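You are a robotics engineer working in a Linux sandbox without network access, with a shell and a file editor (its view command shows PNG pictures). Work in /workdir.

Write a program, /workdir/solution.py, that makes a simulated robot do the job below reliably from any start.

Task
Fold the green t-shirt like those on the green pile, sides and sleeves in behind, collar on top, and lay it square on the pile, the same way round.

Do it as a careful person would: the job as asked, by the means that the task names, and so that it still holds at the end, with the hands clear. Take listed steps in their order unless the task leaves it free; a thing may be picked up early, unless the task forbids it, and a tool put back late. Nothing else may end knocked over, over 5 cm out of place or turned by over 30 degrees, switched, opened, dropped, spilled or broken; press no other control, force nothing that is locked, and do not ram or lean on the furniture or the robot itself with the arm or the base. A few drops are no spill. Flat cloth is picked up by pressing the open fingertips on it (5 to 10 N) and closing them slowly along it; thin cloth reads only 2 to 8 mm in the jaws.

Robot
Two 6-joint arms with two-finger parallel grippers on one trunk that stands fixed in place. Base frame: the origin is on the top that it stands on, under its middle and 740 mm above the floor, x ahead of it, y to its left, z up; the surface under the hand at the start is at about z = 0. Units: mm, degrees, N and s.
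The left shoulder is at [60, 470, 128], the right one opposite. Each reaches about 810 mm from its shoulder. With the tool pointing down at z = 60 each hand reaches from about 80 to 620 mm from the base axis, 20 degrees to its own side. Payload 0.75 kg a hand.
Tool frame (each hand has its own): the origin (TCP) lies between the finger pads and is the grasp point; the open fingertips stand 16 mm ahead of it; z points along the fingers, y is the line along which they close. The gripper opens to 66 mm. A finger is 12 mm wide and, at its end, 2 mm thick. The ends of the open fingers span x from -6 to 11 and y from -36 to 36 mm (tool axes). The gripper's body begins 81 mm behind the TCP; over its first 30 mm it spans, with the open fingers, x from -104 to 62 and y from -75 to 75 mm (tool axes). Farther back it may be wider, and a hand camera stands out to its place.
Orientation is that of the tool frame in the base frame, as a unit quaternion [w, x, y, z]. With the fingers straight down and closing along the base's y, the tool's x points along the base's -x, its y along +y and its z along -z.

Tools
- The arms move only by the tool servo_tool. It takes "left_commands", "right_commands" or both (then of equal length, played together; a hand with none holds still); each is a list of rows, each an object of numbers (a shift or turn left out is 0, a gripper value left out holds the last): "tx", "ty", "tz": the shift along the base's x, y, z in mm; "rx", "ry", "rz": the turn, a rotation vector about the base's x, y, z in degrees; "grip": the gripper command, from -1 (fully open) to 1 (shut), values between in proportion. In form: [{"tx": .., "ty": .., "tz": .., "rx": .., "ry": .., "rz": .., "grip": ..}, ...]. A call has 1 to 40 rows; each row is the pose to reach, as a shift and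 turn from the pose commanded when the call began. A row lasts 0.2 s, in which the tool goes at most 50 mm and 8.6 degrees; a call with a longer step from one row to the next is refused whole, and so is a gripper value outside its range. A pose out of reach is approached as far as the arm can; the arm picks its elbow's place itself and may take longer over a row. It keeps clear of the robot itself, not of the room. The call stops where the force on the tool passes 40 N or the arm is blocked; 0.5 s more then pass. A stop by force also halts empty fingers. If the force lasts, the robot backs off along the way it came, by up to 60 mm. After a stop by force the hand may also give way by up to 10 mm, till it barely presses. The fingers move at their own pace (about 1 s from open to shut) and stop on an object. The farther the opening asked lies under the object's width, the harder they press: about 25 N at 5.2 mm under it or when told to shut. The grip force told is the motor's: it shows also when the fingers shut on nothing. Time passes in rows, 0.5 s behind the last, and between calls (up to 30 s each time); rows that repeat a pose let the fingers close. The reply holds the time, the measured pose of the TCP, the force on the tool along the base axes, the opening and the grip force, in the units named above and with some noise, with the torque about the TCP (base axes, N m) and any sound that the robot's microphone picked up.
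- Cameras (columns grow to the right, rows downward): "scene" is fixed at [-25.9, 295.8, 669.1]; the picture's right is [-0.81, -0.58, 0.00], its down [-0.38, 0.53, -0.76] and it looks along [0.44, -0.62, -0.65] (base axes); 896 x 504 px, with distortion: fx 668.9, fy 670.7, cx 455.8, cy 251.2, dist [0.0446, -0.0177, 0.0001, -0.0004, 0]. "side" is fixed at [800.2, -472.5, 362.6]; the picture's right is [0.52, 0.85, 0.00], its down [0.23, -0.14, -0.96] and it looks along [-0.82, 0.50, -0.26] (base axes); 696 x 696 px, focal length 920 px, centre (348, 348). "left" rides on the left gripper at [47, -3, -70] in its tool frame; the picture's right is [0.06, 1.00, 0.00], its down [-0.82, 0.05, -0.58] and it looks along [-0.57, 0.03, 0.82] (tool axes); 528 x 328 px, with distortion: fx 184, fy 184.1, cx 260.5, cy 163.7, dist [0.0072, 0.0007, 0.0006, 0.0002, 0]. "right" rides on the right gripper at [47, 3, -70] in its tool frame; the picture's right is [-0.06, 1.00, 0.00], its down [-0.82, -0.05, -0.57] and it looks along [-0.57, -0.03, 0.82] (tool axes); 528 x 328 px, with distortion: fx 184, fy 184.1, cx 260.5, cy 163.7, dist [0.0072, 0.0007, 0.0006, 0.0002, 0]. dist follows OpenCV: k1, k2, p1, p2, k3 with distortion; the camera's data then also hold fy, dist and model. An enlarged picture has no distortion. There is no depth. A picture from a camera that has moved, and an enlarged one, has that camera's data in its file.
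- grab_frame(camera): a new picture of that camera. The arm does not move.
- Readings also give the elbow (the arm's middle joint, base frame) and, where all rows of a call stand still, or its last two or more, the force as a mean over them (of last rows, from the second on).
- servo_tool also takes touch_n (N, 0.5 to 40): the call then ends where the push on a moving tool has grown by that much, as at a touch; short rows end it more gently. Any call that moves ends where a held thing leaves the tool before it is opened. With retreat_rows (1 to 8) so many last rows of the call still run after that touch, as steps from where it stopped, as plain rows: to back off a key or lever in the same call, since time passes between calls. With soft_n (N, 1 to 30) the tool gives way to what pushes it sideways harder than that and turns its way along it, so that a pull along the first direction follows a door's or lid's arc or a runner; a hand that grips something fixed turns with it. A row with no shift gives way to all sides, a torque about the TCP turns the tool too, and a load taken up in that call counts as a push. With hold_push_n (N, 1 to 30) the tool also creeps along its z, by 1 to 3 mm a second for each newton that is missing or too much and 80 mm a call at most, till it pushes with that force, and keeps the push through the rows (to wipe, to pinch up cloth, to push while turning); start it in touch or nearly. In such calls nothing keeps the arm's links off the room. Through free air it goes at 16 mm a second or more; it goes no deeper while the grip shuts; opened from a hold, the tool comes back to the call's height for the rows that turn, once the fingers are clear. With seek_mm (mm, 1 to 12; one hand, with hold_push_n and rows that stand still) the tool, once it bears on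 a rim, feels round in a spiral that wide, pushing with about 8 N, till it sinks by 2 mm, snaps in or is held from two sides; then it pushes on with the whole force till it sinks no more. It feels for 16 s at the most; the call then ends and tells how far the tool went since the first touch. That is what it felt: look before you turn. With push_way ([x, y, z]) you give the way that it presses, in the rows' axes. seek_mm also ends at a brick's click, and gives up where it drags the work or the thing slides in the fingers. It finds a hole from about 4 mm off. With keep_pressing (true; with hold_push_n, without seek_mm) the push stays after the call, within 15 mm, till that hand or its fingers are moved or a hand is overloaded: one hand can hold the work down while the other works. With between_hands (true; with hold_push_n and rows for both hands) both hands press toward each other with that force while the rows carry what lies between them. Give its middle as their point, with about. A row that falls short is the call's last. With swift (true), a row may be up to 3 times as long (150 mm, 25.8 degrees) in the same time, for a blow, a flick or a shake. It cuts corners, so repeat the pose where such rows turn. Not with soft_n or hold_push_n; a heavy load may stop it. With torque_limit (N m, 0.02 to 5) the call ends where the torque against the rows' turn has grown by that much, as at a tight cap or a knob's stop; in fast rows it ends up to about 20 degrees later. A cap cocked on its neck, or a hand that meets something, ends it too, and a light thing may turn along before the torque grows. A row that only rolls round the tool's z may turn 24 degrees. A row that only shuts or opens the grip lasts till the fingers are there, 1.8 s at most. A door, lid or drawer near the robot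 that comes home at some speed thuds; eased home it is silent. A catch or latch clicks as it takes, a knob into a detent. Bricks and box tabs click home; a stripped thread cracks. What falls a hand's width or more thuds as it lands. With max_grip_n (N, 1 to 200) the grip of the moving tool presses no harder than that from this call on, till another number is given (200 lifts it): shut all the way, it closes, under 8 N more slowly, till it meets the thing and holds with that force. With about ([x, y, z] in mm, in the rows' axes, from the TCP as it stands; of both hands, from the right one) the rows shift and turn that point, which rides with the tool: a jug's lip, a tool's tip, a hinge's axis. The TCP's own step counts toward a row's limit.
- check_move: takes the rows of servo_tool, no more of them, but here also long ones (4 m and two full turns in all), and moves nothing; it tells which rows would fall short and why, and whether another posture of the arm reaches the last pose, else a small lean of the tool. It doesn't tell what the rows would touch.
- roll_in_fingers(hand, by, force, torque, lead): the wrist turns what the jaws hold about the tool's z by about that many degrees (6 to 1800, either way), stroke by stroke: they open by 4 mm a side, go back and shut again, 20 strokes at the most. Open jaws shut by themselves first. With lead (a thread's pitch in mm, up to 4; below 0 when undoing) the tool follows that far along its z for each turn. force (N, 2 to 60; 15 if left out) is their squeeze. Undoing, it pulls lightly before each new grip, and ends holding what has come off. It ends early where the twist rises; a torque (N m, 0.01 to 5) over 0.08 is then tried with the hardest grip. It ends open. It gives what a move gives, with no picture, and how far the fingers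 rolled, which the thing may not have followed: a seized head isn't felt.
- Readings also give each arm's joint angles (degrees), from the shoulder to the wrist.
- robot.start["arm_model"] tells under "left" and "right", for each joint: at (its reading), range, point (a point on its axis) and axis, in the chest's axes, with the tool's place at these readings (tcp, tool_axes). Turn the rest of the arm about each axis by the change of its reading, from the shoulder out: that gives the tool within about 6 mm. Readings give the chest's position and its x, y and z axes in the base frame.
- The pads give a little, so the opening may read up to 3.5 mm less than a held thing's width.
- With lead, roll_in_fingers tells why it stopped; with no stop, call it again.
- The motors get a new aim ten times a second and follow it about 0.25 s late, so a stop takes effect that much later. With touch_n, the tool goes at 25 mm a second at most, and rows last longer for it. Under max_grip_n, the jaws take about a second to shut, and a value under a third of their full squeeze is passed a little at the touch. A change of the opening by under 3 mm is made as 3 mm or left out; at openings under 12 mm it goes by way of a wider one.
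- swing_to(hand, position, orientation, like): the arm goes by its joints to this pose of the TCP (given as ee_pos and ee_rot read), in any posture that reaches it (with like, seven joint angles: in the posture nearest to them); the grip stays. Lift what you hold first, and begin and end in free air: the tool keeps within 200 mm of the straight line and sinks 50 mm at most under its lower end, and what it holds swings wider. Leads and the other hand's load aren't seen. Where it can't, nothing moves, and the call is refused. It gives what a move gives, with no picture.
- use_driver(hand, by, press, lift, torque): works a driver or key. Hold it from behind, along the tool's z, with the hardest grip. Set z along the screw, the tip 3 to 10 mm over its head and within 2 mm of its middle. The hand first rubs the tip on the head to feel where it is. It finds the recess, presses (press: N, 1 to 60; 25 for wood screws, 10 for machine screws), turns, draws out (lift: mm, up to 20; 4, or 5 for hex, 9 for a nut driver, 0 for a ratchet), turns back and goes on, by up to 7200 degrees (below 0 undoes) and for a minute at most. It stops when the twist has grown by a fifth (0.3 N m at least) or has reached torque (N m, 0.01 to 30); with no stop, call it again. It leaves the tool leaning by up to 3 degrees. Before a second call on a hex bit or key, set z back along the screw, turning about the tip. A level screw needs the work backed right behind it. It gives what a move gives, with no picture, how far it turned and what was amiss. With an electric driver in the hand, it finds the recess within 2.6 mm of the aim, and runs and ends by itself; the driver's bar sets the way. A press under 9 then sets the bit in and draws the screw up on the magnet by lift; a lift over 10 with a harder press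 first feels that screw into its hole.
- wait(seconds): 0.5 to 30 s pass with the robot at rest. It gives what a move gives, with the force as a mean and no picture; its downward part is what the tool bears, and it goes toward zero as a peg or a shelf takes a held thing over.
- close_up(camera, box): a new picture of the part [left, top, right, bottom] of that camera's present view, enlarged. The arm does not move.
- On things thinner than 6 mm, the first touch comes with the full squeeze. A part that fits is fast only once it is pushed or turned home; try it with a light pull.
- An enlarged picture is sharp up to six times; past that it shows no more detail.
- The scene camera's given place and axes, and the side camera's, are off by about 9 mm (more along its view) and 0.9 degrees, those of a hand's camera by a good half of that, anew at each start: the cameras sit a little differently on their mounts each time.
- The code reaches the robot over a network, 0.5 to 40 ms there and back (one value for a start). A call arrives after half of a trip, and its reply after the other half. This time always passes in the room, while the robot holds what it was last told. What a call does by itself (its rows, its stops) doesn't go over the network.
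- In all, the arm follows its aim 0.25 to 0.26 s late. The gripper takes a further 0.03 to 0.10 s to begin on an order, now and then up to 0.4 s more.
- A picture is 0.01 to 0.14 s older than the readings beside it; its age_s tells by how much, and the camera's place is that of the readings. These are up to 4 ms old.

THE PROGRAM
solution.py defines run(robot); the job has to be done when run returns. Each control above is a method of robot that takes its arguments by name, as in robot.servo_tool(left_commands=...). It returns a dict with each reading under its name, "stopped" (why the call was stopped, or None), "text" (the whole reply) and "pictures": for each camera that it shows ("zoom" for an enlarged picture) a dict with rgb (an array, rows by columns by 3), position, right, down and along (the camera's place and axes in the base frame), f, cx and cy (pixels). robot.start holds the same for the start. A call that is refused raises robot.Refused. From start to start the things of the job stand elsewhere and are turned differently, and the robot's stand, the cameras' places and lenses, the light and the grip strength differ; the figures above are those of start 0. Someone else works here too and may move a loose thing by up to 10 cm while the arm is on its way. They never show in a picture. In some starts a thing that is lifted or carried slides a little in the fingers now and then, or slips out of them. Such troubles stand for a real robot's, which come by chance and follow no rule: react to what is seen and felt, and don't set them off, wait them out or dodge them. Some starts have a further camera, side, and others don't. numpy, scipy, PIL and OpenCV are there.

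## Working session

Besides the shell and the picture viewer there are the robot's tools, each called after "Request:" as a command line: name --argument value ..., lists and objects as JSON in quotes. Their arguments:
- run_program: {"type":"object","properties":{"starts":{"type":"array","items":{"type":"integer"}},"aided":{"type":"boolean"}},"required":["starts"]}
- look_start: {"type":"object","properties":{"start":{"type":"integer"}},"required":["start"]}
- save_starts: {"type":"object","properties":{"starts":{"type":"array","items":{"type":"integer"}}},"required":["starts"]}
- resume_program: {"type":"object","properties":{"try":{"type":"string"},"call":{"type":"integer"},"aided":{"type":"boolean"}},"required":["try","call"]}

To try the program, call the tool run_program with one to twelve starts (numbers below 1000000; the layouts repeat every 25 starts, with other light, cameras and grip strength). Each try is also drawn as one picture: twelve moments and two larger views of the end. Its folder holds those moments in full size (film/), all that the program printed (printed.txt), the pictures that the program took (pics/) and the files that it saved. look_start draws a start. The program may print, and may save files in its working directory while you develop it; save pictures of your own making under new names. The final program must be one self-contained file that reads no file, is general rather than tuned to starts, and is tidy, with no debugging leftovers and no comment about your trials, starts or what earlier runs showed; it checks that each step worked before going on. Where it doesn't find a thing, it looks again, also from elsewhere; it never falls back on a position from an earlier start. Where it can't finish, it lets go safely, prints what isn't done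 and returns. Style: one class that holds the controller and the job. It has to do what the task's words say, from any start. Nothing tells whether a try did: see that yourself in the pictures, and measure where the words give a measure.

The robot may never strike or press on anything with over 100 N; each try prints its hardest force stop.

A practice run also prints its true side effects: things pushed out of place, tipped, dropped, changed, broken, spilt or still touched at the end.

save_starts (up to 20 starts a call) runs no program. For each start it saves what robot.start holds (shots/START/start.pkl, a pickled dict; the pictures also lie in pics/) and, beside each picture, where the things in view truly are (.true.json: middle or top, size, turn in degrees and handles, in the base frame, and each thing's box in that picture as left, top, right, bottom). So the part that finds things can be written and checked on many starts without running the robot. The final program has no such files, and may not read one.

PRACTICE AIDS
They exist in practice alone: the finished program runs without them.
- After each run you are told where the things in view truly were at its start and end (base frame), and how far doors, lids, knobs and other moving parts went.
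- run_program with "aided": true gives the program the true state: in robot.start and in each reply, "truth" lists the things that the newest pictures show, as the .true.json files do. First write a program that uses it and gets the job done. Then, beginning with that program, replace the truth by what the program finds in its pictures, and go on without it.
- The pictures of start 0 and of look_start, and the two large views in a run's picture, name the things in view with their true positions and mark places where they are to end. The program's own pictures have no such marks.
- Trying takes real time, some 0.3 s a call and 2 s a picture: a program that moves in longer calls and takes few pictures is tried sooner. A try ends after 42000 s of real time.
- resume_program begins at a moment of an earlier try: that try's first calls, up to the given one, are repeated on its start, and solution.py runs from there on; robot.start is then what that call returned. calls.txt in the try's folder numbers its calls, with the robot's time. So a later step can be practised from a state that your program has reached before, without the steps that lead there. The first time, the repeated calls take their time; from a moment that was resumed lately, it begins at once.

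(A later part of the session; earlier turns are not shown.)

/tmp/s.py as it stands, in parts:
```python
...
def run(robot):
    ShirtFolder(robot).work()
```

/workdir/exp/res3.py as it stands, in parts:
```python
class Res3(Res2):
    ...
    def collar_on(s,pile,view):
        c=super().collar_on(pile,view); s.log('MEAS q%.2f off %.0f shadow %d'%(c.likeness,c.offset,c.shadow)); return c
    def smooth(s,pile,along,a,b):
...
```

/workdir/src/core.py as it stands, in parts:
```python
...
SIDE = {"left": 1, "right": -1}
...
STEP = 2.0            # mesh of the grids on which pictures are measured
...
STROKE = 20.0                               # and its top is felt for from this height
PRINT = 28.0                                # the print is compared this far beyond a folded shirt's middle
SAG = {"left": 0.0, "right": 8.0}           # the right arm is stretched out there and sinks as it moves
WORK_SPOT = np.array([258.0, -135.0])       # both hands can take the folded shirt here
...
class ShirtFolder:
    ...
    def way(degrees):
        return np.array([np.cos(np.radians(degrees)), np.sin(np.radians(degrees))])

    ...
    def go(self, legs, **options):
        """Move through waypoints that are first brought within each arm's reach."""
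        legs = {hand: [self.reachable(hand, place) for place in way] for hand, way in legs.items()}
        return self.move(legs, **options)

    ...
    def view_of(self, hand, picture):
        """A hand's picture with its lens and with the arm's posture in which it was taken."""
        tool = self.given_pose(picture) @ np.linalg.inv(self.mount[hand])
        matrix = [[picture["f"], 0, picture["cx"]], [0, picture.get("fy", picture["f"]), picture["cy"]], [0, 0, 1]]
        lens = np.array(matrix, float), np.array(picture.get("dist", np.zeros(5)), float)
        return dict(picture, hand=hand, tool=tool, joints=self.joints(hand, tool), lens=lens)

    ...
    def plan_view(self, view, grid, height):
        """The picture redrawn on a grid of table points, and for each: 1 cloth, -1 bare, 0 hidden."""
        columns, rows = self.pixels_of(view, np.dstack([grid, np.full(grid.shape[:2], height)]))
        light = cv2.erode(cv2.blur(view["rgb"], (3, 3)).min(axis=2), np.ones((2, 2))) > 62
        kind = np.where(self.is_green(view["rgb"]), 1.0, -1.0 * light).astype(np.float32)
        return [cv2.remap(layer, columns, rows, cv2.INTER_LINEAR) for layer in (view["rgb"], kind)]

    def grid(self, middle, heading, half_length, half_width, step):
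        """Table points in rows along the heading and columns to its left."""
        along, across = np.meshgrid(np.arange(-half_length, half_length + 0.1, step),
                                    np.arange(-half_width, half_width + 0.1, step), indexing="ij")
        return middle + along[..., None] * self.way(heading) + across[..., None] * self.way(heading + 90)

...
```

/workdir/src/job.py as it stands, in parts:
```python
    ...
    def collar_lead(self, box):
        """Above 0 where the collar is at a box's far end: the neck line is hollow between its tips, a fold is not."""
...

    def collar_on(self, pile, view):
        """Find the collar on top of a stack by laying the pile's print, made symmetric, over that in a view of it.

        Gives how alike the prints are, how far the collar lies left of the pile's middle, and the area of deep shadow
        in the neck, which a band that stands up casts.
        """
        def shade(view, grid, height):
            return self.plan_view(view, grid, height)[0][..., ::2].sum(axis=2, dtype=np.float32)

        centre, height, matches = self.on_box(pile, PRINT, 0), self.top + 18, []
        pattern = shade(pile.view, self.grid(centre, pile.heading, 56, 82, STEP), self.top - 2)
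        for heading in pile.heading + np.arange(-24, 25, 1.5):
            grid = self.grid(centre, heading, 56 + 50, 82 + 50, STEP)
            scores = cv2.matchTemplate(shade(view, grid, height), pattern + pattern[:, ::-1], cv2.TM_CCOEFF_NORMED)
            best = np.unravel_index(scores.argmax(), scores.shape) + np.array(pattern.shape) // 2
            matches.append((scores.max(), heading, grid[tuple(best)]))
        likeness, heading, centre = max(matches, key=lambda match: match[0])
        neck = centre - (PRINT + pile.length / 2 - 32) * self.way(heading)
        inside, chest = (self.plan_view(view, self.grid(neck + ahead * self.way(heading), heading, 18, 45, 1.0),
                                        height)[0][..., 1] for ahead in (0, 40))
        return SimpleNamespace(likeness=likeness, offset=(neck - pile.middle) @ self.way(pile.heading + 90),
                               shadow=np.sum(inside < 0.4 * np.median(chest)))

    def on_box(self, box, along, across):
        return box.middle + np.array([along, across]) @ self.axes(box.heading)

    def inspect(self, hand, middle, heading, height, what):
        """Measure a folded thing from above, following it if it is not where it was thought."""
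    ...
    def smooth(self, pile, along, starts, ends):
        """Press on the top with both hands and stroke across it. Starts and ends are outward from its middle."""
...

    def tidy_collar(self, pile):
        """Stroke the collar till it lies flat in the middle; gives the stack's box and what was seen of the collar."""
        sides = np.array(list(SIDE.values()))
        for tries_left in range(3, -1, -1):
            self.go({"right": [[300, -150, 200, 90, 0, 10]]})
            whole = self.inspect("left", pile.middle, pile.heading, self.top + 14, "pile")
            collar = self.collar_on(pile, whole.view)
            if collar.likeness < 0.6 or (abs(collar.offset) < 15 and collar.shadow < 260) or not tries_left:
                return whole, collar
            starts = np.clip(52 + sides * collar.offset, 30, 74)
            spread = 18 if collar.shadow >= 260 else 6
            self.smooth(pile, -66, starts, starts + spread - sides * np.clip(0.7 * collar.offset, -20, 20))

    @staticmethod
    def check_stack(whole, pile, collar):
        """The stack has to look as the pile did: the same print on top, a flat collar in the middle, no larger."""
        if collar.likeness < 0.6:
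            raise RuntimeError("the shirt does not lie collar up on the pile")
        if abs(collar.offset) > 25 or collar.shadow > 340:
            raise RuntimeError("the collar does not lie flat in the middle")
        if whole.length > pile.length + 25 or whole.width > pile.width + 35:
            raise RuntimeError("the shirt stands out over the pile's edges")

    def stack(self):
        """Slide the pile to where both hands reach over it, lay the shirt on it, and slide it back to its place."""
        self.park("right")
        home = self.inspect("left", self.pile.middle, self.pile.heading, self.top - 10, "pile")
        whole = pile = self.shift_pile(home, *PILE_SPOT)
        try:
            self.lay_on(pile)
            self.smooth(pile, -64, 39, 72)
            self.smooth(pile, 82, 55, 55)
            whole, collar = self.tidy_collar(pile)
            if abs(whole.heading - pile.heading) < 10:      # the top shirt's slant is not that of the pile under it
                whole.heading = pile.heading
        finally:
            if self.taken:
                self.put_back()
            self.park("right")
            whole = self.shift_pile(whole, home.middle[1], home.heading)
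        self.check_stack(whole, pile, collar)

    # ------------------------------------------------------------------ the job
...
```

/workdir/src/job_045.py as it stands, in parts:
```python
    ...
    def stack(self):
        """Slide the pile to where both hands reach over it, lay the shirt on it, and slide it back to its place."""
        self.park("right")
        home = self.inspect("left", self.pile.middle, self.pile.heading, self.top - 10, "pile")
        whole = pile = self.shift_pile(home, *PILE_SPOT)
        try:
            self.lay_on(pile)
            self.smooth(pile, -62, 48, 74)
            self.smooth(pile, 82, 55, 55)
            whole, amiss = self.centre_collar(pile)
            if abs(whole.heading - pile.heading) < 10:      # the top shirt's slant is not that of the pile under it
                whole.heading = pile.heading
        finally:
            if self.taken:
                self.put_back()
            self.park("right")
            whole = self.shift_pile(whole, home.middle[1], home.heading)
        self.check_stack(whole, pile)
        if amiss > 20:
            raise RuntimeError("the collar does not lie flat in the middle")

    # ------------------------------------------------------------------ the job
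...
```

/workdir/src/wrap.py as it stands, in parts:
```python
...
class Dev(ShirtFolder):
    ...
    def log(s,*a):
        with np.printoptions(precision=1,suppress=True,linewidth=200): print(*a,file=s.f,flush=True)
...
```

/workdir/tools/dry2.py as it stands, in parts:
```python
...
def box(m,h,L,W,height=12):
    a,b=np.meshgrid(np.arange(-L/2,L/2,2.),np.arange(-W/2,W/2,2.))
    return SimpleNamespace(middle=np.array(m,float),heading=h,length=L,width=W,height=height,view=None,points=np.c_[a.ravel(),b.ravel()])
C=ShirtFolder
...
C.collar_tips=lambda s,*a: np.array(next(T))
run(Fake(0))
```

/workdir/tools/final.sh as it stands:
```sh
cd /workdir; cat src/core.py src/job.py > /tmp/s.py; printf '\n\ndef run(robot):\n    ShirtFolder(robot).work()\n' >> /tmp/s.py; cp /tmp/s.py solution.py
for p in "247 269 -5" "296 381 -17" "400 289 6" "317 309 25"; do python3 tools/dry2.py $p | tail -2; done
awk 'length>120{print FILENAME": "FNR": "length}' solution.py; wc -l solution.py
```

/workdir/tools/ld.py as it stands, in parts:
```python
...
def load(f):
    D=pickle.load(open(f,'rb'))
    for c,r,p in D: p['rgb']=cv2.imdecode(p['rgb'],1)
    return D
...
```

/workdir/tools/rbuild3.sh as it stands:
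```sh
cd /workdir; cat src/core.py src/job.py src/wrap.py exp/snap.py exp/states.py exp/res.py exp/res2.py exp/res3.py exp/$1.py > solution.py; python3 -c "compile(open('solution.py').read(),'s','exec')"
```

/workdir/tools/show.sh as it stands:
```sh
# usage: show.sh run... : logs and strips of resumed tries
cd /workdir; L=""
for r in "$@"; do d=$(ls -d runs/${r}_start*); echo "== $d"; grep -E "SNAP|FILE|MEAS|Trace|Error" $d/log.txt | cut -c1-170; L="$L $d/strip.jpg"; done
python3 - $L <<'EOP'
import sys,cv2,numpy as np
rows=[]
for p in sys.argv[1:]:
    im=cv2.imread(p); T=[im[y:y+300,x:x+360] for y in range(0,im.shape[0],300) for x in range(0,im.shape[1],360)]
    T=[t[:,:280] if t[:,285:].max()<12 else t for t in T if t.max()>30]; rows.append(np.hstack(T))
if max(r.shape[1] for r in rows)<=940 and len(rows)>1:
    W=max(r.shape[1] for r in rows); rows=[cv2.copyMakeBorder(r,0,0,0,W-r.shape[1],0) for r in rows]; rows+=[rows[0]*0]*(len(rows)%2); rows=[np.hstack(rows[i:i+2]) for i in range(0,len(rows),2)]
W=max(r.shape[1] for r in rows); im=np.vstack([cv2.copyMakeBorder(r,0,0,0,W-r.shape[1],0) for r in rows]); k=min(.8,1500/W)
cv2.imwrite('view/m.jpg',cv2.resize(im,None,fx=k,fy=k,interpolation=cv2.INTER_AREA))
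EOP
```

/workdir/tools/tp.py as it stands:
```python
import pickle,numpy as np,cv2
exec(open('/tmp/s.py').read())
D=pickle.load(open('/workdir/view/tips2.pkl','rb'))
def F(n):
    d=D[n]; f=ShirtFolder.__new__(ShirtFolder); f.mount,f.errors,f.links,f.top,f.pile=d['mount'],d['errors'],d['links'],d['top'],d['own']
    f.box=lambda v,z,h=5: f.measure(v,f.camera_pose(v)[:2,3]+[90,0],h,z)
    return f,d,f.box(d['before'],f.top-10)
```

Request:
resume_program --try "045_start259" --call 126 --aided true

```text
start 259: the program ran to its end; ended at 214 s after 19 calls; force stops 0; side effects: sports pile was pushed out of place; picture: runs/058_start259/film.png
truly, at the start (base frame, mm): green t-shirt middle [279.0, -100.0, 2.0], its own corners (two of the hem, then the upper outer ends) [[510.0, 67.0, 2.0], [510.0, -266.0, 2.0], [164.0, -352.0, 3.0], [164.0, 152.0, 3.0]], the middle of its top edge [76.0, -100.0, 2.0], 100% lying open; folded green t-shirt middle [271.0, 291.0, 31.0], turned 74.0 degrees; folded green t-shirt middle [276.0, 298.0, 10.0], turned 71.0 degrees
truly, at the end (base frame, mm): green t-shirt middle [260.0, 154.0, 53.0], its own corners (two of the hem, then the upper outer ends) [[173.0, 125.0, 45.0], [161.0, 167.0, 45.0], [226.0, 99.0, 56.0], [238.0, 211.0, 56.0]], the middle of its top edge [156.0, 154.0, 43.0], 26% lying open; folded green t-shirt middle [256.0, 150.0, 31.0], turned 99.0 degrees; folded green t-shirt middle [254.0, 151.0, 10.0], turned 97.0 degrees
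```

Request:
resume_program --try "045_start257" --call 123 --aided true

```text
start 257: the program ran to its end; ended at 220 s after 19 calls; force stops 0; side effects: sports pile was pushed out of place; picture: runs/059_start257/film.png
truly, at the start (base frame, mm): green t-shirt middle [279.0, -100.0, 2.0], its own corners (two of the hem, then the upper outer ends) [[510.0, 67.0, 2.0], [511.0, -266.0, 2.0], [164.0, -352.0, 3.0], [164.0, 153.0, 3.0]], the middle of its top edge [76.0, -100.0, 2.0], 100% lying open; folded green t-shirt middle [357.0, 386.0, 31.0], turned 82.0 degrees; folded green t-shirt middle [360.0, 399.0, 10.0], turned 79.0 degrees
truly, at the end (base frame, mm): green t-shirt middle [358.0, 144.0, 54.0], its own corners (two of the hem, then the upper outer ends) [[271.0, 85.0, 49.0], [260.0, 164.0, 50.0], [358.0, 112.0, 47.0], [351.0, 178.0, 51.0]], the middle of its top edge [253.0, 121.0, 44.0], 27% lying open; folded green t-shirt middle [351.0, 143.0, 31.0], turned 98.0 degrees; folded green t-shirt middle [349.0, 144.0, 10.0], turned 95.0 degrees
```

Request:
resume_program --try "045_start253" --call 123 --aided true

```text
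start 253: the program ran to its end; ended at 219 s after 19 calls; force stops 0; side effects: sports pile was pushed out of place; picture: runs/060_start253/film.png
truly, at the start (base frame, mm): green t-shirt middle [279.0, -100.0, 2.0], its own corners (two of the hem, then the upper outer ends) [[510.0, 67.0, 2.0], [511.0, -266.0, 2.0], [164.0, -352.0, 3.0], [164.0, 153.0, 3.0]], the middle of its top edge [76.0, -100.0, 2.0], 100% lying open; folded green t-shirt middle [350.0, 247.0, 31.0], turned 94.0 degrees; folded green t-shirt middle [348.0, 253.0, 10.0], turned 92.0 degrees
truly, at the end (base frame, mm): green t-shirt middle [364.0, 148.0, 54.0], its own corners (two of the hem, then the upper outer ends) [[286.0, 108.0, 54.0], [271.0, 165.0, 45.0], [338.0, 94.0, 55.0], [343.0, 192.0, 56.0]], the middle of its top edge [259.0, 137.0, 43.0], 27% lying open; folded green t-shirt middle [361.0, 142.0, 31.0], turned 99.0 degrees; folded green t-shirt middle [359.0, 143.0, 10.0], turned 96.0 degrees
```

```bash
cd /workdir; python3 - <<'EOF'
s=open('tools/dry2.py').read()
a=s.index('T=iter('); b=s.index('run(Fake')
s=s[:a]+'''T=iter([(.9,40,0),(.9,-40,900),(.9,0,900),(.9,3,0)])
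C.collar_on=lambda s,*a: SimpleNamespace(**dict(zip(('likeness','offset','shadow'),next(T))))
'''+s[b:]
open('tools/dry2.py','w').write(s)
EOF
for p in "247 269 -5" "400 289 6"; do python3 tools/dry2.py $p | tail -1; done; bash tools/show.sh 057 058 059 060
```

```text
The shirt lies folded on the pile.
The shirt lies folded on the pile.
== runs/057_start249
MEAS stroke -64 39 72
  SNAP sm1 | corners -90,94,65 -83,-95,49 102,-86,53 99,92,56 | mid 10,5,55 | neck -92,-1,43 | top 80.0
MEAS stroke 82 55 55
  SNAP sm2 | corners -90,94,66 -83,-95,49 106,-84,51 97,91,53 | mid 10,5,54 | neck -92,-1,43 | top 78.0
MEAS q0.91 off -5 shadow 12
== runs/058_start259
MEAS stroke -64 39 72
  SNAP sm1 | corners -86,112,57 -106,-68,57 89,-94,46 101,82,52 | mid 1,5,54 | neck -101,22,43 | top 76.0
MEAS stroke 82 55 55
  SNAP sm2 | corners -86,111,58 -106,-68,57 88,-94,46 103,79,48 | mid 1,5,53 | neck -101,22,43 | top 74.0
MEAS q0.91 off 12 shadow 0
== runs/059_start257
MEAS stroke -64 39 72
  SNAP sm1 | corners -91,85,60 -90,-98,66 105,-94,56 96,93,63 | mid 12,-4,55 | neck -95,-12,43 | top 79.0
MEAS stroke 82 55 55
  SNAP sm2 | corners -91,85,60 -79,-107,47 108,-94,51 98,92,59 | mid 12,-4,54 | neck -95,-12,44 | top 77.0
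MEAS q0.92 off -8 shadow 27
== runs/060_start253
MEAS stroke -64 39 72
  SNAP sm1 | corners -100,100,55 -100,-89,55 92,-88,45 91,88,53 | mid -1,3,55 | neck -106,7,43 | top 80.0
MEAS stroke 82 55 55
  SNAP sm2 | corners -100,100,57 -100,-89,57 92,-88,46 91,88,50 | mid -1,3,54 | neck -106,7,43 | top 77.0
MEAS q0.94 off 6 shadow 24
```

View /workdir/view/m.jpg

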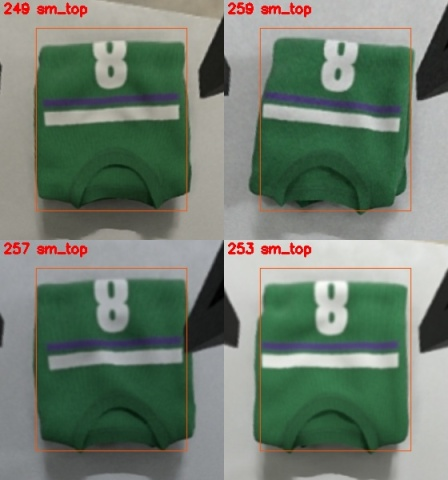

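```bash
cd /workdir && cat > tools/reg3.py <<'EOF'
exec(open('/workdir/tools/tp.py').read())
import glob
T={}
for p in glob.glob('/workdir/view/t0*.txt'):
    for r in np.loadtxt(p,ndmin=2):
        if len(r)==10: T[int(r[0])]=((r[5:7]-r[7:9])@np.array([-np.sin(np.radians(r[9]-90)),np.cos(np.radians(r[9]-90))]))
def fine(f,view,grid,h,s1,s2):
    g=np.log(f.plan_view(view,grid,h)[0][...,1].astype(np.float32)+5)
    return np.clip(cv2.GaussianBlur(g,(0,0),s1)-cv2.GaussianBlur(g,(0,0),s2),-.08,.08)
def shear(f,p,v):
    sh=lambda view,grid,h: f.plan_view(view,grid,h)[0][...,::2].sum(axis=2,dtype=np.float32)
    c=f.on_box(p,28,0); pat=sh(p.view,f.grid(c,p.heading,56,82,2.),f.top-2); pat=pat+pat[:,::-1]; M=[]
    for a in np.arange(-20,21,2.):
      for b in np.arange(-8,9,2.):
        al,ac=np.meshgrid(np.arange(-86,87,2.),np.arange(-122,123,2.),indexing='ij')
        g=c+al[...,None]*f.way(p.heading+a)+ac[...,None]*f.way(p.heading+a+b+90)
        s=cv2.matchTemplate(sh(v,g,f.top+18),pat,cv2.TM_CCOEFF_NORMED); k=np.unravel_index(s.argmax(),s.shape)
        M.append((s.max(),a,g[k[0]+28,k[1]+41]))
    q,a,m=max(M,key=lambda m:m[0]); return (m-116*f.way(p.heading+a)-p.middle)@f.way(p.heading+90)
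R=[]
for n in D:
    f,d,p=F(n); v=d['afters'][-2]; c=f.collar_on(p,v); row=[n,T[n],c.offset,shear(f,p,v)]
    for s1,s2,al,hl in((1.5,5,-66,22),(2,8,-70,26),(1.2,4,-72,26)):
        pat=fine(f,p.view,f.grid(f.on_box(p,al,0),p.heading,hl,52,1.),f.top-2,s1,s2); pat=pat+pat[:,::-1]
        s=cv2.matchTemplate(fine(f,v,f.grid(f.on_box(p,al,c.offset),p.heading,hl+16,52+16,1.),f.top+18,s1,s2),pat,cv2.TM_CCOEFF_NORMED)
        row.append(c.offset+np.unravel_index(s.argmax(),s.shape)[1]-16)
    R.append(row)
R=np.array(R); E=R[:,2:]-R[:,1:2]; print('mean',E.mean(0).round(1),'sd',E.std(0).round(1),'max',abs(E).max(0).round())
print('slope',[np.polyfit(R[:,1],R[:,k],1)[0].round(2) for k in range(2,7)])
print(R[abs(R[:,1])>10].round().astype(int))
EOF
python3 tools/reg3.py
```

```text
mean [-0.6 -0.  -0.7  0.3 -0.7] sd [4.2 9.5 3.9 5.4 4.6] max [12. 22. 12. 25. 21.]
slope [np.float64(0.82), np.float64(0.85), np.float64(0.94), np.float64(0.9), np.float64(0.87)]
[[202 -12  -9 -16 -21 -19  -3]
 [203  28  16   8  16  17  18]
 [208  11  14   2   9   9  10]
 [210  14   9  18  18  20  12]
 [215  22  13  25  12  -3   1]
 [244  12   4   4   8  10   8]
 [245  12   8  -2   7  11   7]
 [247 -17 -13 -20 -21 -21 -20]
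 [253  12   7   2   7  11   7]
 [259  51  46  46  52  51  52]]
```

```bash
cd /workdir && sed -i 's/abs(collar.offset) < 15 and/abs(collar.offset) < 12 and/' src/job.py && cat > exp/e34.py <<'EOF'
def run(robot):
    s=Res3(robot); pile=s.at
    ends={253:np.array([80,52]),257:np.array([56,80]),249:np.array([52,52]),259:np.array([73,70])}[s.N]
    s.smooth(pile,-64,39,ends); s.tidy_collar(pile)
EOF
bash tools/rbuild3.sh e34
```

```text
(no output)
```

Request:
resume_program --try "045_start253" --call 123 --aided true

```text
start 253: the program ran to its end; ended at 211 s after 12 calls; force stops 0; side effects: sports pile was pushed out of place; picture: runs/061_start253/film.png
truly, at the start (base frame, mm): green t-shirt middle [279.0, -100.0, 2.0], its own corners (two of the hem, then the upper outer ends) [[510.0, 67.0, 2.0], [511.0, -266.0, 2.0], [164.0, -352.0, 3.0], [164.0, 153.0, 3.0]], the middle of its top edge [76.0, -100.0, 2.0], 100% lying open; folded green t-shirt middle [350.0, 247.0, 31.0], turned 94.0 degrees; folded green t-shirt middle [348.0, 253.0, 10.0], turned 92.0 degrees
truly, at the end (base frame, mm): green t-shirt middle [364.0, 148.0, 55.0], its own corners (two of the hem, then the upper outer ends) [[287.0, 110.0, 53.0], [272.0, 165.0, 45.0], [338.0, 94.0, 55.0], [343.0, 192.0, 56.0]], the middle of its top edge [258.0, 140.0, 43.0], 27% lying open; folded green t-shirt middle [361.0, 142.0, 31.0], turned 99.0 degrees; folded green t-shirt middle [359.0, 143.0, 10.0], turned 96.0 degrees
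```

Request:
resume_program --try "045_start257" --call 123 --aided true

```text
start 257: the program ran to its end; ended at 213 s after 12 calls; force stops 0; side effects: sports pile was pushed out of place; picture: runs/062_start257/film.png
truly, at the start (base frame, mm): green t-shirt middle [279.0, -100.0, 2.0], its own corners (two of the hem, then the upper outer ends) [[510.0, 67.0, 2.0], [511.0, -266.0, 2.0], [164.0, -352.0, 3.0], [164.0, 153.0, 3.0]], the middle of its top edge [76.0, -100.0, 2.0], 100% lying open; folded green t-shirt middle [357.0, 386.0, 31.0], turned 82.0 degrees; folded green t-shirt middle [360.0, 399.0, 10.0], turned 79.0 degrees
truly, at the end (base frame, mm): green t-shirt middle [356.0, 143.0, 55.0], its own corners (two of the hem, then the upper outer ends) [[268.0, 83.0, 48.0], [264.0, 158.0, 50.0], [358.0, 112.0, 47.0], [348.0, 177.0, 53.0]], the middle of its top edge [251.0, 119.0, 43.0], 27% lying open; folded green t-shirt middle [351.0, 143.0, 31.0], turned 98.0 degrees; folded green t-shirt middle [349.0, 144.0, 10.0], turned 95.0 degrees
```

Request:
resume_program --try "045_start259" --call 126 --aided true

```text
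start 259: the program ran to its end; ended at 206 s after 12 calls; force stops 0; side effects: sports pile was pushed out of place; picture: runs/063_start259/film.png
truly, at the start (base frame, mm): green t-shirt middle [279.0, -100.0, 2.0], its own corners (two of the hem, then the upper outer ends) [[510.0, 67.0, 2.0], [510.0, -266.0, 2.0], [164.0, -352.0, 3.0], [164.0, 152.0, 3.0]], the middle of its top edge [76.0, -100.0, 2.0], 100% lying open; folded green t-shirt middle [271.0, 291.0, 31.0], turned 74.0 degrees; folded green t-shirt middle [276.0, 298.0, 10.0], turned 71.0 degrees
truly, at the end (base frame, mm): green t-shirt middle [261.0, 153.0, 54.0], its own corners (two of the hem, then the upper outer ends) [[172.0, 119.0, 45.0], [161.0, 165.0, 44.0], [228.0, 98.0, 55.0], [238.0, 210.0, 57.0]], the middle of its top edge [157.0, 147.0, 43.0], 26% lying open; folded green t-shirt middle [256.0, 150.0, 31.0], turned 99.0 degrees; folded green t-shirt middle [254.0, 151.0, 10.0], turned 97.0 degrees
```

Request:
resume_program --try "045_start249" --call 123 --aided true

```text
start 249: the program ran to its end; ended at 241 s after 36 calls; force stops 0; side effects: sports pile was pushed out of place; picture: runs/064_start249/film.png
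truly, at the start (base frame, mm): green t-shirt middle [279.0, -100.0, 2.0], its own corners (two of the hem, then the upper outer ends) [[510.0, 67.0, 2.0], [510.0, -266.0, 2.0], [164.0, -352.0, 3.0], [164.0, 152.0, 3.0]], the middle of its top edge [76.0, -100.0, 2.0], 100% lying open; folded green t-shirt middle [381.0, 242.0, 31.0], turned 80.0 degrees; folded green t-shirt middle [385.0, 255.0, 10.0], turned 78.0 degrees
truly, at the end (base frame, mm): green t-shirt middle [381.0, 152.0, 55.0], its own corners (two of the hem, then the upper outer ends) [[291.0, 98.0, 52.0], [277.0, 157.0, 45.0], [375.0, 105.0, 50.0], [369.0, 201.0, 55.0]], the middle of its top edge [281.0, 130.0, 43.0], 26% lying open; folded green t-shirt middle [377.0, 150.0, 31.0], turned 99.0 degrees; folded green t-shirt middle [375.0, 151.0, 10.0], turned 97.0 degrees
```

```bash
cd /workdir; bash tools/show.sh 061 062 063 064
```

```text
== runs/061_start253
MEAS stroke -64 39 [80 52]
  SNAP sm1 | corners -102,99,54 -98,-86,59 91,-88,48 91,89,52 | mid -1,3,55 | neck -107,10,43 | top 79.0
MEAS q0.93 off 8 shadow 3
== runs/062_start257
MEAS stroke -64 39 [56 80]
  SNAP sm1 | corners -92,78,61 -94,-101,62 103,-94,57 94,91,67 | mid 10,-5,55 | neck -98,-14,43 | top 80.0
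MEAS q0.89 off -5 shadow 56
== runs/063_start259
MEAS stroke -64 39 [73 70]
  SNAP sm1 | corners -89,104,60 -102,-74,57 90,-94,45 101,82,52 | mid 2,4,54 | neck -101,15,43 | top 75.0
MEAS q0.91 off 9 shadow 7
== runs/064_start249
MEAS stroke -64 39 [52 52]
  SNAP sm1 | corners -83,96,48 -84,-82,53 101,-86,54 99,93,54 | mid 13,6,55 | neck -79,16,57 | top 82.0
MEAS q0.86 off 1 shadow 486
MEAS stroke -66 [53. 51.] [70. 70.]
  SNAP sm2 | corners -93,92,57 -85,-88,51 101,-86,55 98,92,57 | mid 10,5,55 | neck -85,6,49 | top 80.0
MEAS q0.91 off -1 shadow 546
MEAS stroke -66 [51. 53.] [70. 70.]
  SNAP sm3 | corners -93,92,57 -89,-88,58 101,-86,55 97,91,59 | mid 9,4,55 | neck -93,-2,43 | top 81.0
MEAS q0.91 off -6 shadow 43
```

View /workdir/view/m.jpg

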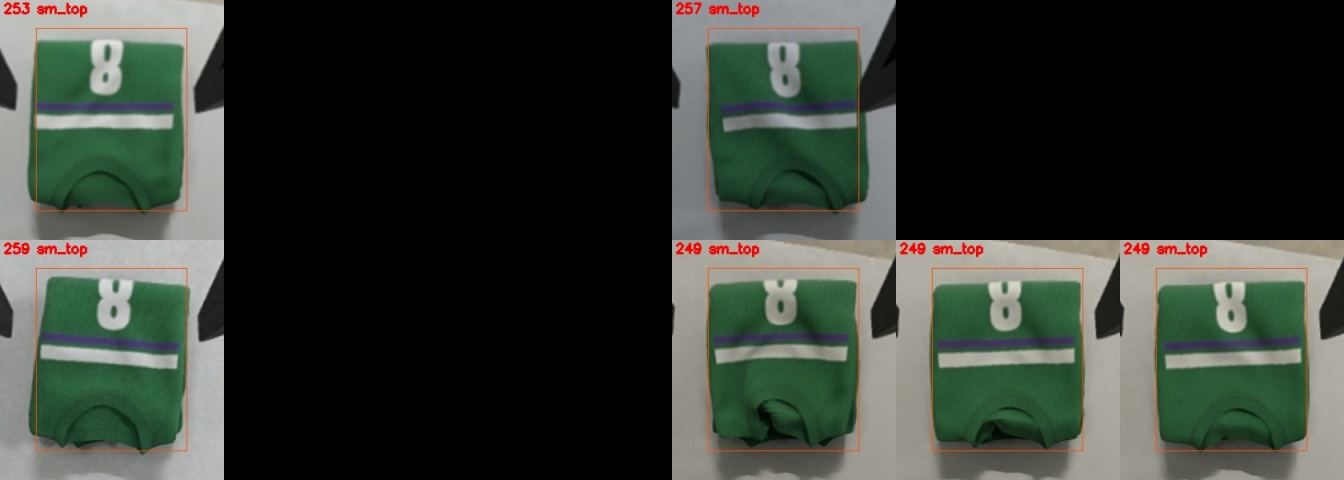

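```bash
cd /workdir && cat > tools/reg4.py <<'EOF'
exec(open('/workdir/tools/tp.py').read())
import glob,sys
from multiprocessing import Pool
cv2.setNumThreads(1)
T={}
for p in glob.glob('/workdir/view/t0*.txt'):
    for r in np.loadtxt(p,ndmin=2):
        if len(r)==10: T[int(r[0])]=((r[5:7]-r[7:9])@np.array([-np.sin(np.radians(r[9]-90)),np.cos(np.radians(r[9]-90))]))
def est(f,p,v,s1,s2,cl,al,hl,hw,turn=0):
    def fine(view,grid,h):
        g=np.log(f.plan_view(view,grid,h)[0][...,1].astype(np.float32)+5)
        return np.clip(cv2.GaussianBlur(g,(0,0),s1/2)-cv2.GaussianBlur(g,(0,0),s2/2),-cl,cl)
    c=f.on_box(p,al,0); pat=fine(p.view,f.grid(c,p.heading,hl,hw,2.),f.top-2); pat=pat+pat[:,::-1]; M=[]
    for a in turn+np.arange(-20,21,2.):
        g=f.grid(c,p.heading+a,hl+40,hw+56,2.); s=cv2.matchTemplate(fine(v,g,f.top+18),pat,cv2.TM_CCOEFF_NORMED); k=np.unravel_index(s.argmax(),s.shape)
        M.append((s.max(),a,g[k[0]+hl//2,k[1]+hw//2]))
    q,a,m=max(M,key=lambda m:m[0]); return (m-(al+84)*f.way(p.heading+a)-p.middle)@f.way(p.heading+90),q
V=[(1.5,5,.08,-40,50,82),(1.5,5,.03,-40,50,82),(2,8,.04,-40,50,82),(2,8,.04,-40,50,60),(1.5,6,.03,-40,50,60),(2,8,.08,-40,50,60)]
def one(n):
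    f,d,p=F(n); v=d['afters'][-2]; r=[est(f,p,v,*k) for k in V]
    return [n,T[n],f.collar_on(p,v).offset]+[x[0] for x in r]+[x[1] for x in r]+[est(f,p,v,*k,180)[1] for k in V]
with Pool(2) as P: R=np.array(P.map(one,list(D)))
k=len(V); E=R[:,2:3+k]-R[:,1:2]; print('mean',E.mean(0).round(1),'\nsd',E.std(0).round(1),'\nmax',abs(E).max(0).round())
print('slope',[float(np.polyfit(R[:,1],R[:,j],1)[0].round(2)) for j in range(2,3+k)]); print('q min',R[:,3+k:3+2*k].min(0).round(2),'q wrong max',R[:,3+2*k:].max(0).round(2))
print(R[abs(R[:,1])>10][:,:3+k].round().astype(int))
EOF
python3 tools/reg4.py
```

```text
mean [-0.6 -1.  -1.6 -0.9 -1.7 -2.1 -1. ] 
sd [4.2 3.6 3.3 3.2 3.2 3.3 4. ] 
max [12. 12. 12. 10. 12. 12. 14.]
slope [0.82, 0.89, 0.9, 0.87, 0.89, 0.92, 0.93]
q min [0.51 0.4  0.48 0.5  0.45 0.6 ] q wrong max [0.43 0.36 0.45 0.52 0.44 0.58]
[[202 -12  -9 -18 -18 -16 -14 -16 -14]
 [203  28  16  15  15  17  15  15  13]
 [208  11  14   7   9   7   9   8   7]
 [210  14   9  15   9   9   9   9   9]
 [215  22  13  18  16  15  17  14  33]
 [244  12   4   7   7   9   9   6   8]
 [245  12   8  12  10  12   6   6   8]
 [247 -17 -13 -19 -19 -19 -21 -23 -21]
 [253  12   7   6   6   6   6   6   8]
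 [259  51  46  47  49  47  47  49  47]]
```

```bash
cd /workdir && cat > exp/e35.py <<'EOF'
def run(robot):
    s=Res3(robot); pile=s.at
    s.smooth(pile,-64,39,72)
    d={253:20,257:-16,249:-24,259:10}[s.N]
    s.smooth(pile,-66,52,58+np.array([d,-d])); s.tidy_collar(pile)
EOF
bash tools/rbuild3.sh e35
```

```text
(no output)
```

Request:
resume_program --try "045_start259" --call 126 --aided true

```text
start 259: the program ran to its end; ended at 230 s after 32 calls; force stops 0; side effects: sports pile was pushed out of place; picture: runs/065_start259/film.png
truly, at the start (base frame, mm): green t-shirt middle [279.0, -100.0, 2.0], its own corners (two of the hem, then the upper outer ends) [[510.0, 67.0, 2.0], [510.0, -266.0, 2.0], [164.0, -352.0, 3.0], [164.0, 152.0, 3.0]], the middle of its top edge [76.0, -100.0, 2.0], 100% lying open; folded green t-shirt middle [271.0, 291.0, 31.0], turned 74.0 degrees; folded green t-shirt middle [276.0, 298.0, 10.0], turned 71.0 degrees
truly, at the end (base frame, mm): green t-shirt middle [258.0, 152.0, 54.0], its own corners (two of the hem, then the upper outer ends) [[168.0, 119.0, 45.0], [159.0, 165.0, 44.0], [225.0, 97.0, 54.0], [235.0, 210.0, 57.0]], the middle of its top edge [151.0, 147.0, 43.0], 26% lying open; folded green t-shirt middle [256.0, 150.0, 31.0], turned 99.0 degrees; folded green t-shirt middle [254.0, 151.0, 10.0], turned 97.0 degrees
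```

Request:
resume_program --try "045_start253" --call 123 --aided true

```text
start 253: the program ran to its end; ended at 219 s after 20 calls; force stops 0; side effects: sports pile was pushed out of place; picture: runs/066_start253/film.png
truly, at the start (base frame, mm): green t-shirt middle [279.0, -100.0, 2.0], its own corners (two of the hem, then the upper outer ends) [[510.0, 67.0, 2.0], [511.0, -266.0, 2.0], [164.0, -352.0, 3.0], [164.0, 153.0, 3.0]], the middle of its top edge [76.0, -100.0, 2.0], 100% lying open; folded green t-shirt middle [350.0, 247.0, 31.0], turned 94.0 degrees; folded green t-shirt middle [348.0, 253.0, 10.0], turned 92.0 degrees
truly, at the end (base frame, mm): green t-shirt middle [363.0, 150.0, 55.0], its own corners (two of the hem, then the upper outer ends) [[286.0, 112.0, 51.0], [271.0, 165.0, 45.0], [337.0, 96.0, 55.0], [340.0, 194.0, 55.0]], the middle of its top edge [254.0, 141.0, 43.0], 27% lying open; folded green t-shirt middle [361.0, 142.0, 31.0], turned 99.0 degrees; folded green t-shirt middle [359.0, 143.0, 10.0], turned 96.0 degrees
```

Request:
resume_program --try "045_start257" --call 123 --aided true

```text
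start 257: the program ran to its end; ended at 220 s after 20 calls; force stops 0; side effects: sports pile was pushed out of place; picture: runs/067_start257/film.png
truly, at the start (base frame, mm): green t-shirt middle [279.0, -100.0, 2.0], its own corners (two of the hem, then the upper outer ends) [[510.0, 67.0, 2.0], [511.0, -266.0, 2.0], [164.0, -352.0, 3.0], [164.0, 153.0, 3.0]], the middle of its top edge [76.0, -100.0, 2.0], 100% lying open; folded green t-shirt middle [357.0, 386.0, 31.0], turned 82.0 degrees; folded green t-shirt middle [360.0, 399.0, 10.0], turned 79.0 degrees
truly, at the end (base frame, mm): green t-shirt middle [354.0, 141.0, 55.0], its own corners (two of the hem, then the upper outer ends) [[267.0, 79.0, 47.0], [259.0, 161.0, 50.0], [357.0, 111.0, 47.0], [342.0, 173.0, 52.0]], the middle of its top edge [246.0, 115.0, 43.0], 28% lying open; folded green t-shirt middle [351.0, 143.0, 31.0], turned 98.0 degrees; folded green t-shirt middle [349.0, 144.0, 10.0], turned 95.0 degrees
```

```bash
cd /workdir; bash tools/show.sh 065 066 067; grep -E "^t=" runs/066_start*/log.txt | sed -n '23,26p' | sed -E 's/ w [0-9].*//'
```

```text
== runs/065_start259
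MEAS stroke -64 39 72
  SNAP sm1 | corners -89,105,61 -105,-72,56 89,-94,45 100,83,54 | mid 1,4,54 | neck -102,18,43 | top 76.0
MEAS stroke -66 52 [68 48]
  SNAP sm2 | corners -92,106,60 -107,-71,57 89,-94,47 100,83,55 | mid 1,5,54 | neck -105,19,43 | top 75.0
MEAS q0.92 off 14 shadow 0
MEAS stroke -66 [66. 38.] [62. 54.]
  SNAP sm3 | corners -95,102,60 -107,-74,55 89,-94,46 98,82,58 | mid -1,3,54 | neck -107,16,43 | top 76.0
MEAS q0.92 off 9 shadow 7
== runs/066_start253
MEAS stroke -64 39 72
  SNAP sm1 | corners -101,97,53 -96,-92,56 92,-88,45 91,88,53 | mid 0,2,55 | neck -105,3,43 | top 80.0
MEAS stroke -66 52 [78 38]
  SNAP sm2 | corners -107,100,52 -101,-85,55 90,-88,51 90,90,53 | mid -2,5,55 | neck -111,12,43 | top 79.0
MEAS q0.94 off 8 shadow 12
== runs/067_start257
MEAS stroke -64 39 72
  SNAP sm1 | corners -89,88,59 -82,-107,47 103,-94,58 95,93,65 | mid 10,-4,55 | neck -97,-8,43 | top 79.0
MEAS stroke -66 52 [42 74]
  SNAP sm2 | corners -95,79,60 -96,-103,61 102,-94,59 87,92,53 | mid 7,-7,55 | neck -103,-17,43 | top 83.0
MEAS q0.89 off -7 shadow 0
t=210.5 n=5 l want [292.7 187.1  59.  -82.    4.9 -34.7] err [ 1.2 -1.2  0.1  0.3  0.6 -0.1] F [1.5, 0.1, 3.7]
t=210.5 n=5 r want [307.1  84.1  59.   98.   -4.9  34.7] err [ 2.9  2.7 -3.4 -0.1  0.3  0.8] F [1.1, 0.5, 3.2]
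t=211.8 n=4 l want [289.1 212.8  59.1 -82.    4.9 -34.7] err [-4.1 -6.  -0.8 -0.8 -0.8 -0.3] F [2.5, -4.3, 2.6]
t=211.8 n=4 r want [305.2  98.   59.6  98.   -4.9  34.7] err [ 1.6 -3.6 -5.4  0.4 -0.3 -0.3] F [-1.8, -7.5, 2.0]
```

View /workdir/view/m.jpg

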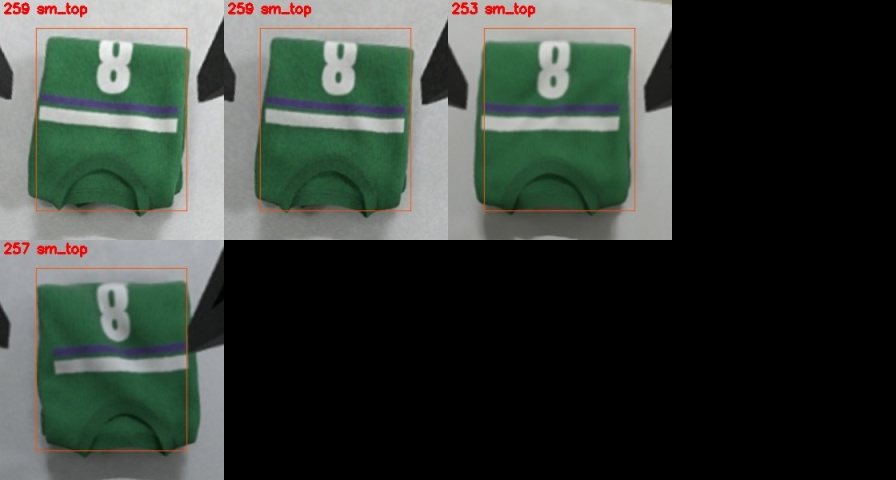

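```bash
cd /workdir && cp src/job.py /tmp/job_print.py && python3 - <<'EOF'
s=open('src/job.py').read()
a=s.index('    def collar_on('); b=s.index('    def on_box(')
s=s[:a]+'''    def collar_on(self, pile, view):
        """Find the collar in a view of the stack, by the seams and print round it as the bare pile showed them.

        Gives how far it lies left of the pile's middle, and the area of deep shadow that it casts where it stands up.
        """
        def shade(view, middle, heading, half_length, half_width, height):
            grid = self.grid(middle, heading, half_length, half_width, STEP)
            return grid, self.plan_view(view, grid, height)[0][..., 1].astype(np.float32)

        def lines(picture):
            sharp, soft = (cv2.GaussianBlur(np.log(picture + 5), (0, 0), blur) for blur in (1, 4))
            return np.clip(sharp - soft, -0.04, 0.04)

        centre, height, matches = self.on_box(pile, 72 - pile.length / 2, 0), self.top + 18, []
        pattern = lines(shade(pile.view, centre, pile.heading, 50, 82, self.top - 2)[1])
        for heading in pile.heading + np.arange(-20, 21, 2):
            grid, picture = shade(view, centre, heading, 90, 138, height)
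            scores = cv2.matchTemplate(lines(picture), pattern + pattern[:, ::-1], cv2.TM_CCOEFF_NORMED)
            best = np.unravel_index(scores.argmax(), scores.shape) + np.array(pattern.shape) // 2
            matches.append((scores.max(), heading, grid[tuple(best)]))
        _, heading, centre = max(matches, key=lambda match: match[0])
        neck = centre - 40 * self.way(heading)
        inside, chest = (shade(view, middle, heading, 18, 44, height)[1] for middle in (neck, centre))
        return (neck - pile.middle) @ self.way(pile.heading + 90), np.sum(inside < 0.4 * np.median(chest)) * STEP ** 2

'''+s[b:]
a=s.index('    def tidy_collar('); b=s.index('    def stack(')
s=s[:a]+'''    def tidy_collar(self, pile):
        """Stroke the collar till it lies flat in the middle; gives the stack's box and whether it does."""
        sides = np.array(list(SIDE.values()))
        for tries_left in range(3, -1, -1):
            self.go({"right": [[300, -150, 200, 90, 0, 10]]})
            whole = self.inspect("left", pile.middle, pile.heading, self.top + 14, "pile")
            offset, shadow = self.collar_on(pile, whole.view)
            flat = shadow < 260
            if (flat and abs(offset) < 14) or not tries_left:
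                return whole, flat and abs(offset) < 22
            starts = np.clip(52 + sides * offset, 30, 74)
            shift = np.clip(1.3 * offset, -24, 24)              # the cloth follows the fingers only in part
            self.smooth(pile, -66, starts, starts - sides * shift + (6 if flat else 18))

    def check_stack(self, whole, pile):
        """The stack has to look as the pile did: as much print on top, the collar at the same end, no larger."""
        green = [len(box.points) * STEP ** 2 / (box.length * box.width) for box in (whole, pile)]
        if abs(green[0] - green[1]) > 0.09 or self.collar_lead(whole) > 4:
            raise RuntimeError("the shirt does not lie collar up on the pile")
        if whole.length > pile.length + 25 or whole.width > pile.width + 35:
            raise RuntimeError("the shirt stands out over the pile's edges")

'''+s[b:]
s=s.replace("whole, collar = self.tidy_collar(pile)","whole, neat = self.tidy_collar(pile)")
s=s.replace('''        self.check_stack(whole, pile, collar)
''','''        self.check_stack(whole, pile)
        if not neat:
            raise RuntimeError("the collar does not lie flat in the middle")
''')
open('src/job.py','w').write(s)
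c=open('src/core.py').read()
c=c.replace('''PRINT = 28.0                                # the print is compared this far beyond a folded shirt's middle
''','')
open('src/core.py','w').write(c)
r=open('exp/res3.py').read()
r=r.replace("s.log('MEAS q%.2f off %.0f shadow %d'%(c.likeness,c.offset,c.shadow))","s.log('MEAS off %.0f shadow %d'%c)")
open('exp/res3.py','w').write(r)
d=open('tools/dry2.py').read()
a=d.index('T=iter('); b=d.index('run(Fake')
d=d[:a]+'T=iter([(40,0),(-40,900),(0,900),(3,0)])\nC.collar_on=lambda s,*a: next(T)\n'+d[b:]
open('tools/dry2.py','w').write(d)
EOF
bash tools/final.sh; cat > tools/reg5.py <<'EOF'
exec(open('/workdir/tools/tp.py').read())
import glob,json,re
ns={}; exec(open('/workdir/src/core.py').read()+'\n'+open('/tmp/job_print.py').read()+'\nPRINT=28',ns); old=ns['ShirtFolder'].collar_on
T={}
for p in glob.glob('/workdir/view/t0*.txt'):
    for r in np.loadtxt(p,ndmin=2):
        if len(r)==10: T[int(r[0])]=((r[5:7]-r[7:9])@np.array([-np.sin(np.radians(r[9]-90)),np.cos(np.radians(r[9]-90))]))
E=[];S=[]
for n in D:
    f,d,p=F(n); E.append(f.collar_on(p,d['afters'][-2])[0]-T[n]); o,s=f.collar_on(p,d['afters'][0]); S.append((int(s),n,round(o)))
print('err %.1f sd %.1f max %.0f'%(np.mean(E),np.std(E),np.abs(E).max())); print(sorted(S)[::-1][:12]); print(sorted(s[2] for s in S))
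for dd in sorted(glob.glob('/workdir/runs/0[56]*'))+glob.glob('/workdir/runs/049*'):
    n=int(dd[-3:]); f,d,p=F(n); q=sorted(glob.glob(dd+'/pics/*left.png'))[-1]; v=json.load(open(q[:-4]+'.json')); v['rgb']=cv2.imread(q)[...,::-1].copy(); v=f.view_of('left',v)
    t=re.findall(r'neck (-?\d+),(-?\d+)',open(dd+'/log.txt').read())[-1]; o,s=f.collar_on(p,v); c=old(f,p,v)
    print(dd[-12:],t,'new %.0f %d | old %.0f %d'%(o,s,c.offset,c.shadow))
EOF
python3 tools/reg5.py
```

```text
The shirt lies folded on the pile.
The shirt lies folded on the pile.
The shirt lies folded on the pile.
The shirt lies folded on the pile.
933 solution.py
err -0.9 sd 3.3 max 10
[(1356, 257, 0), (732, 249, 5), (540, 203, 18), (524, 256, -3), (488, 243, 5), (388, 215, 14), (128, 253, 19), (120, 204, 1), (80, 213, -2), (64, 229, -4), (64, 225, -5), (56, 244, 8)]
[-20, -17, -16, -12, -10, -10, -9, -8, -6, -6, -5, -4, -4, -4, -3, -3, -3, -3, -3, -3, -2, -2, -2, -1, 0, 0, 0, 1, 1, 1, 1, 1, 3, 3, 4, 4, 5, 5, 5, 5, 5, 5, 5, 6, 7, 7, 8, 8, 9, 10, 11, 12, 12, 12, 14, 14, 14, 18, 19, 22]
050_start259 ('-104', '18') new 11 0 | old 12 0
051_start257 ('-71', '-8') new -4 1380 | old -0 1402
052_start253 ('-107', '13') new 14 60 | old 11 61
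053_start253 ('-111', '-13') new -10 24 | old -3 2
054_start257 ('-100', '-23') new -21 44 | old -12 32
055_start259 ('-105', '3') new -2 32 | old 0 9
056_start249 ('-100', '-18') new -19 0 | old -12 1
057_start249 ('-92', '-1') new -3 12 | old -7 15
058_start259 ('-101', '22') new 16 0 | old 14 0
059_start257 ('-95', '-12') new -5 40 | old -5 26
060_start253 ('-106', '7') new 10 24 | old 4 20
061_start253 ('-107', '10') new 14 20 | old 9 4
062_start257 ('-98', '-14') new -10 60 | old -2 48
063_start259 ('-101', '15') new 11 4 | old 12 4
064_start249 ('-93', '-2') new -3 68 | old -3 48
065_start259 ('-107', '16') new 7 12 | old 7 8
066_start253 ('-111', '12') new 14 20 | old 6 8
067_start257 ('-103', '-17') new -14 16 | old -6 0
049_start249 ('-76', '9') new 1 916 | old -1 1005
```

```bash
cd /workdir && cat > exp/e36.py <<'EOF'
def run(robot):
    s=Res3(robot); pile=s.at
    s.smooth(pile,-64,39,72)
    d={253:26,257:-26,249:-24,259:26}[s.N]
    s.smooth(pile,-66,52,56+np.array([d,-d])); s.tidy_collar(pile)
EOF
bash tools/rbuild3.sh e36
```

```text
(no output)
```

Request:
resume_program --try "045_start259" --call 126 --aided true

```text
start 259: the program ran to its end; ended at 247 s after 44 calls; force stops 0; side effects: sports pile was pushed out of place; picture: runs/068_start259/film.png
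truly, at the start (base frame, mm): green t-shirt middle [279.0, -100.0, 2.0], its own corners (two of the hem, then the upper outer ends) [[510.0, 67.0, 2.0], [510.0, -266.0, 2.0], [164.0, -352.0, 3.0], [164.0, 152.0, 3.0]], the middle of its top edge [76.0, -100.0, 2.0], 100% lying open; folded green t-shirt middle [271.0, 291.0, 31.0], turned 74.0 degrees; folded green t-shirt middle [276.0, 298.0, 10.0], turned 71.0 degrees
truly, at the end (base frame, mm): green t-shirt middle [254.0, 154.0, 54.0], its own corners (two of the hem, then the upper outer ends) [[162.0, 121.0, 50.0], [157.0, 163.0, 44.0], [220.0, 102.0, 54.0], [231.0, 211.0, 59.0]], the middle of its top edge [147.0, 145.0, 43.0], 26% lying open; folded green t-shirt middle [256.0, 150.0, 31.0], turned 99.0 degrees; folded green t-shirt middle [254.0, 151.0, 10.0], turned 97.0 degrees
```

Request:
resume_program --try "045_start257" --call 123 --aided true

```text
start 257: the program ran to its end; ended at 254 s after 44 calls; force stops 0; side effects: sports pile was pushed out of place; picture: runs/069_start257/film.png
truly, at the start (base frame, mm): green t-shirt middle [279.0, -100.0, 2.0], its own corners (two of the hem, then the upper outer ends) [[510.0, 67.0, 2.0], [511.0, -266.0, 2.0], [164.0, -352.0, 3.0], [164.0, 153.0, 3.0]], the middle of its top edge [76.0, -100.0, 2.0], 100% lying open; folded green t-shirt middle [357.0, 386.0, 31.0], turned 82.0 degrees; folded green t-shirt middle [360.0, 399.0, 10.0], turned 79.0 degrees
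truly, at the end (base frame, mm): green t-shirt middle [352.0, 137.0, 54.0], its own corners (two of the hem, then the upper outer ends) [[264.0, 78.0, 48.0], [255.0, 161.0, 49.0], [353.0, 104.0, 47.0], [340.0, 170.0, 51.0]], the middle of its top edge [242.0, 118.0, 43.0], 28% lying open; folded green t-shirt middle [351.0, 144.0, 31.0], turned 98.0 degrees; folded green t-shirt middle [349.0, 144.0, 10.0], turned 95.0 degrees
```

```bash
cd /workdir && bash tools/final.sh | tail -1; bash tools/show.sh 068 069
```

```text
933 solution.py
== runs/068_start259
MEAS stroke -64 39 72
  SNAP sm1 | corners -87,110,58 -104,-70,58 89,-94,46 101,82,53 | mid 1,5,54 | neck -102,19,43 | top 76.0
MEAS stroke -66 52 [82 30]
  SNAP sm2 | corners -91,122,54 -111,-55,58 82,-90,51 100,86,53 | mid -2,14,54 | neck -106,35,43 | top 74.0
MEAS off 29 shadow 0
MEAS stroke -66 [74. 30.] [56. 60.]
  SNAP sm3 | corners -98,109,57 -114,-67,53 83,-91,49 98,84,59 | mid -3,9,54 | neck -110,22,43 | top 75.0
MEAS off 15 shadow 0
MEAS stroke -66 [67. 37.] [53. 63.]
  SNAP sm4 | corners -95,105,55 -113,-74,51 84,-92,48 96,82,63 | mid -4,6,54 | neck -111,15,43 | top 77.0
MEAS off 7 shadow 12
== runs/069_start257
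MEAS stroke -64 39 72
  SNAP sm1 | corners -86,89,51 -91,-97,65 105,-94,56 97,93,63 | mid 12,-4,55 | neck -95,-10,44 | top 79.0
MEAS stroke -66 52 [30 82]
  SNAP sm2 | corners -88,76,51 -97,-115,57 101,-102,56 89,79,70 | mid 6,-17,55 | neck -104,-26,43 | top 81.0
MEAS off -22 shadow 40
MEAS stroke -66 [30. 74.] [60. 56.]
  SNAP sm3 | corners -97,79,60 -99,-106,60 99,-101,58 91,81,66 | mid 6,-12,54 | neck -105,-18,43 | top 80.0
MEAS off -16 shadow 52
MEAS stroke -66 [36. 68.] [63. 53.]
  SNAP sm4 | corners -97,85,58 -99,-101,62 97,-102,50 91,83,65 | mid 5,-10,54 | neck -107,-14,43 | top 79.0
MEAS off -10 shadow 16
```

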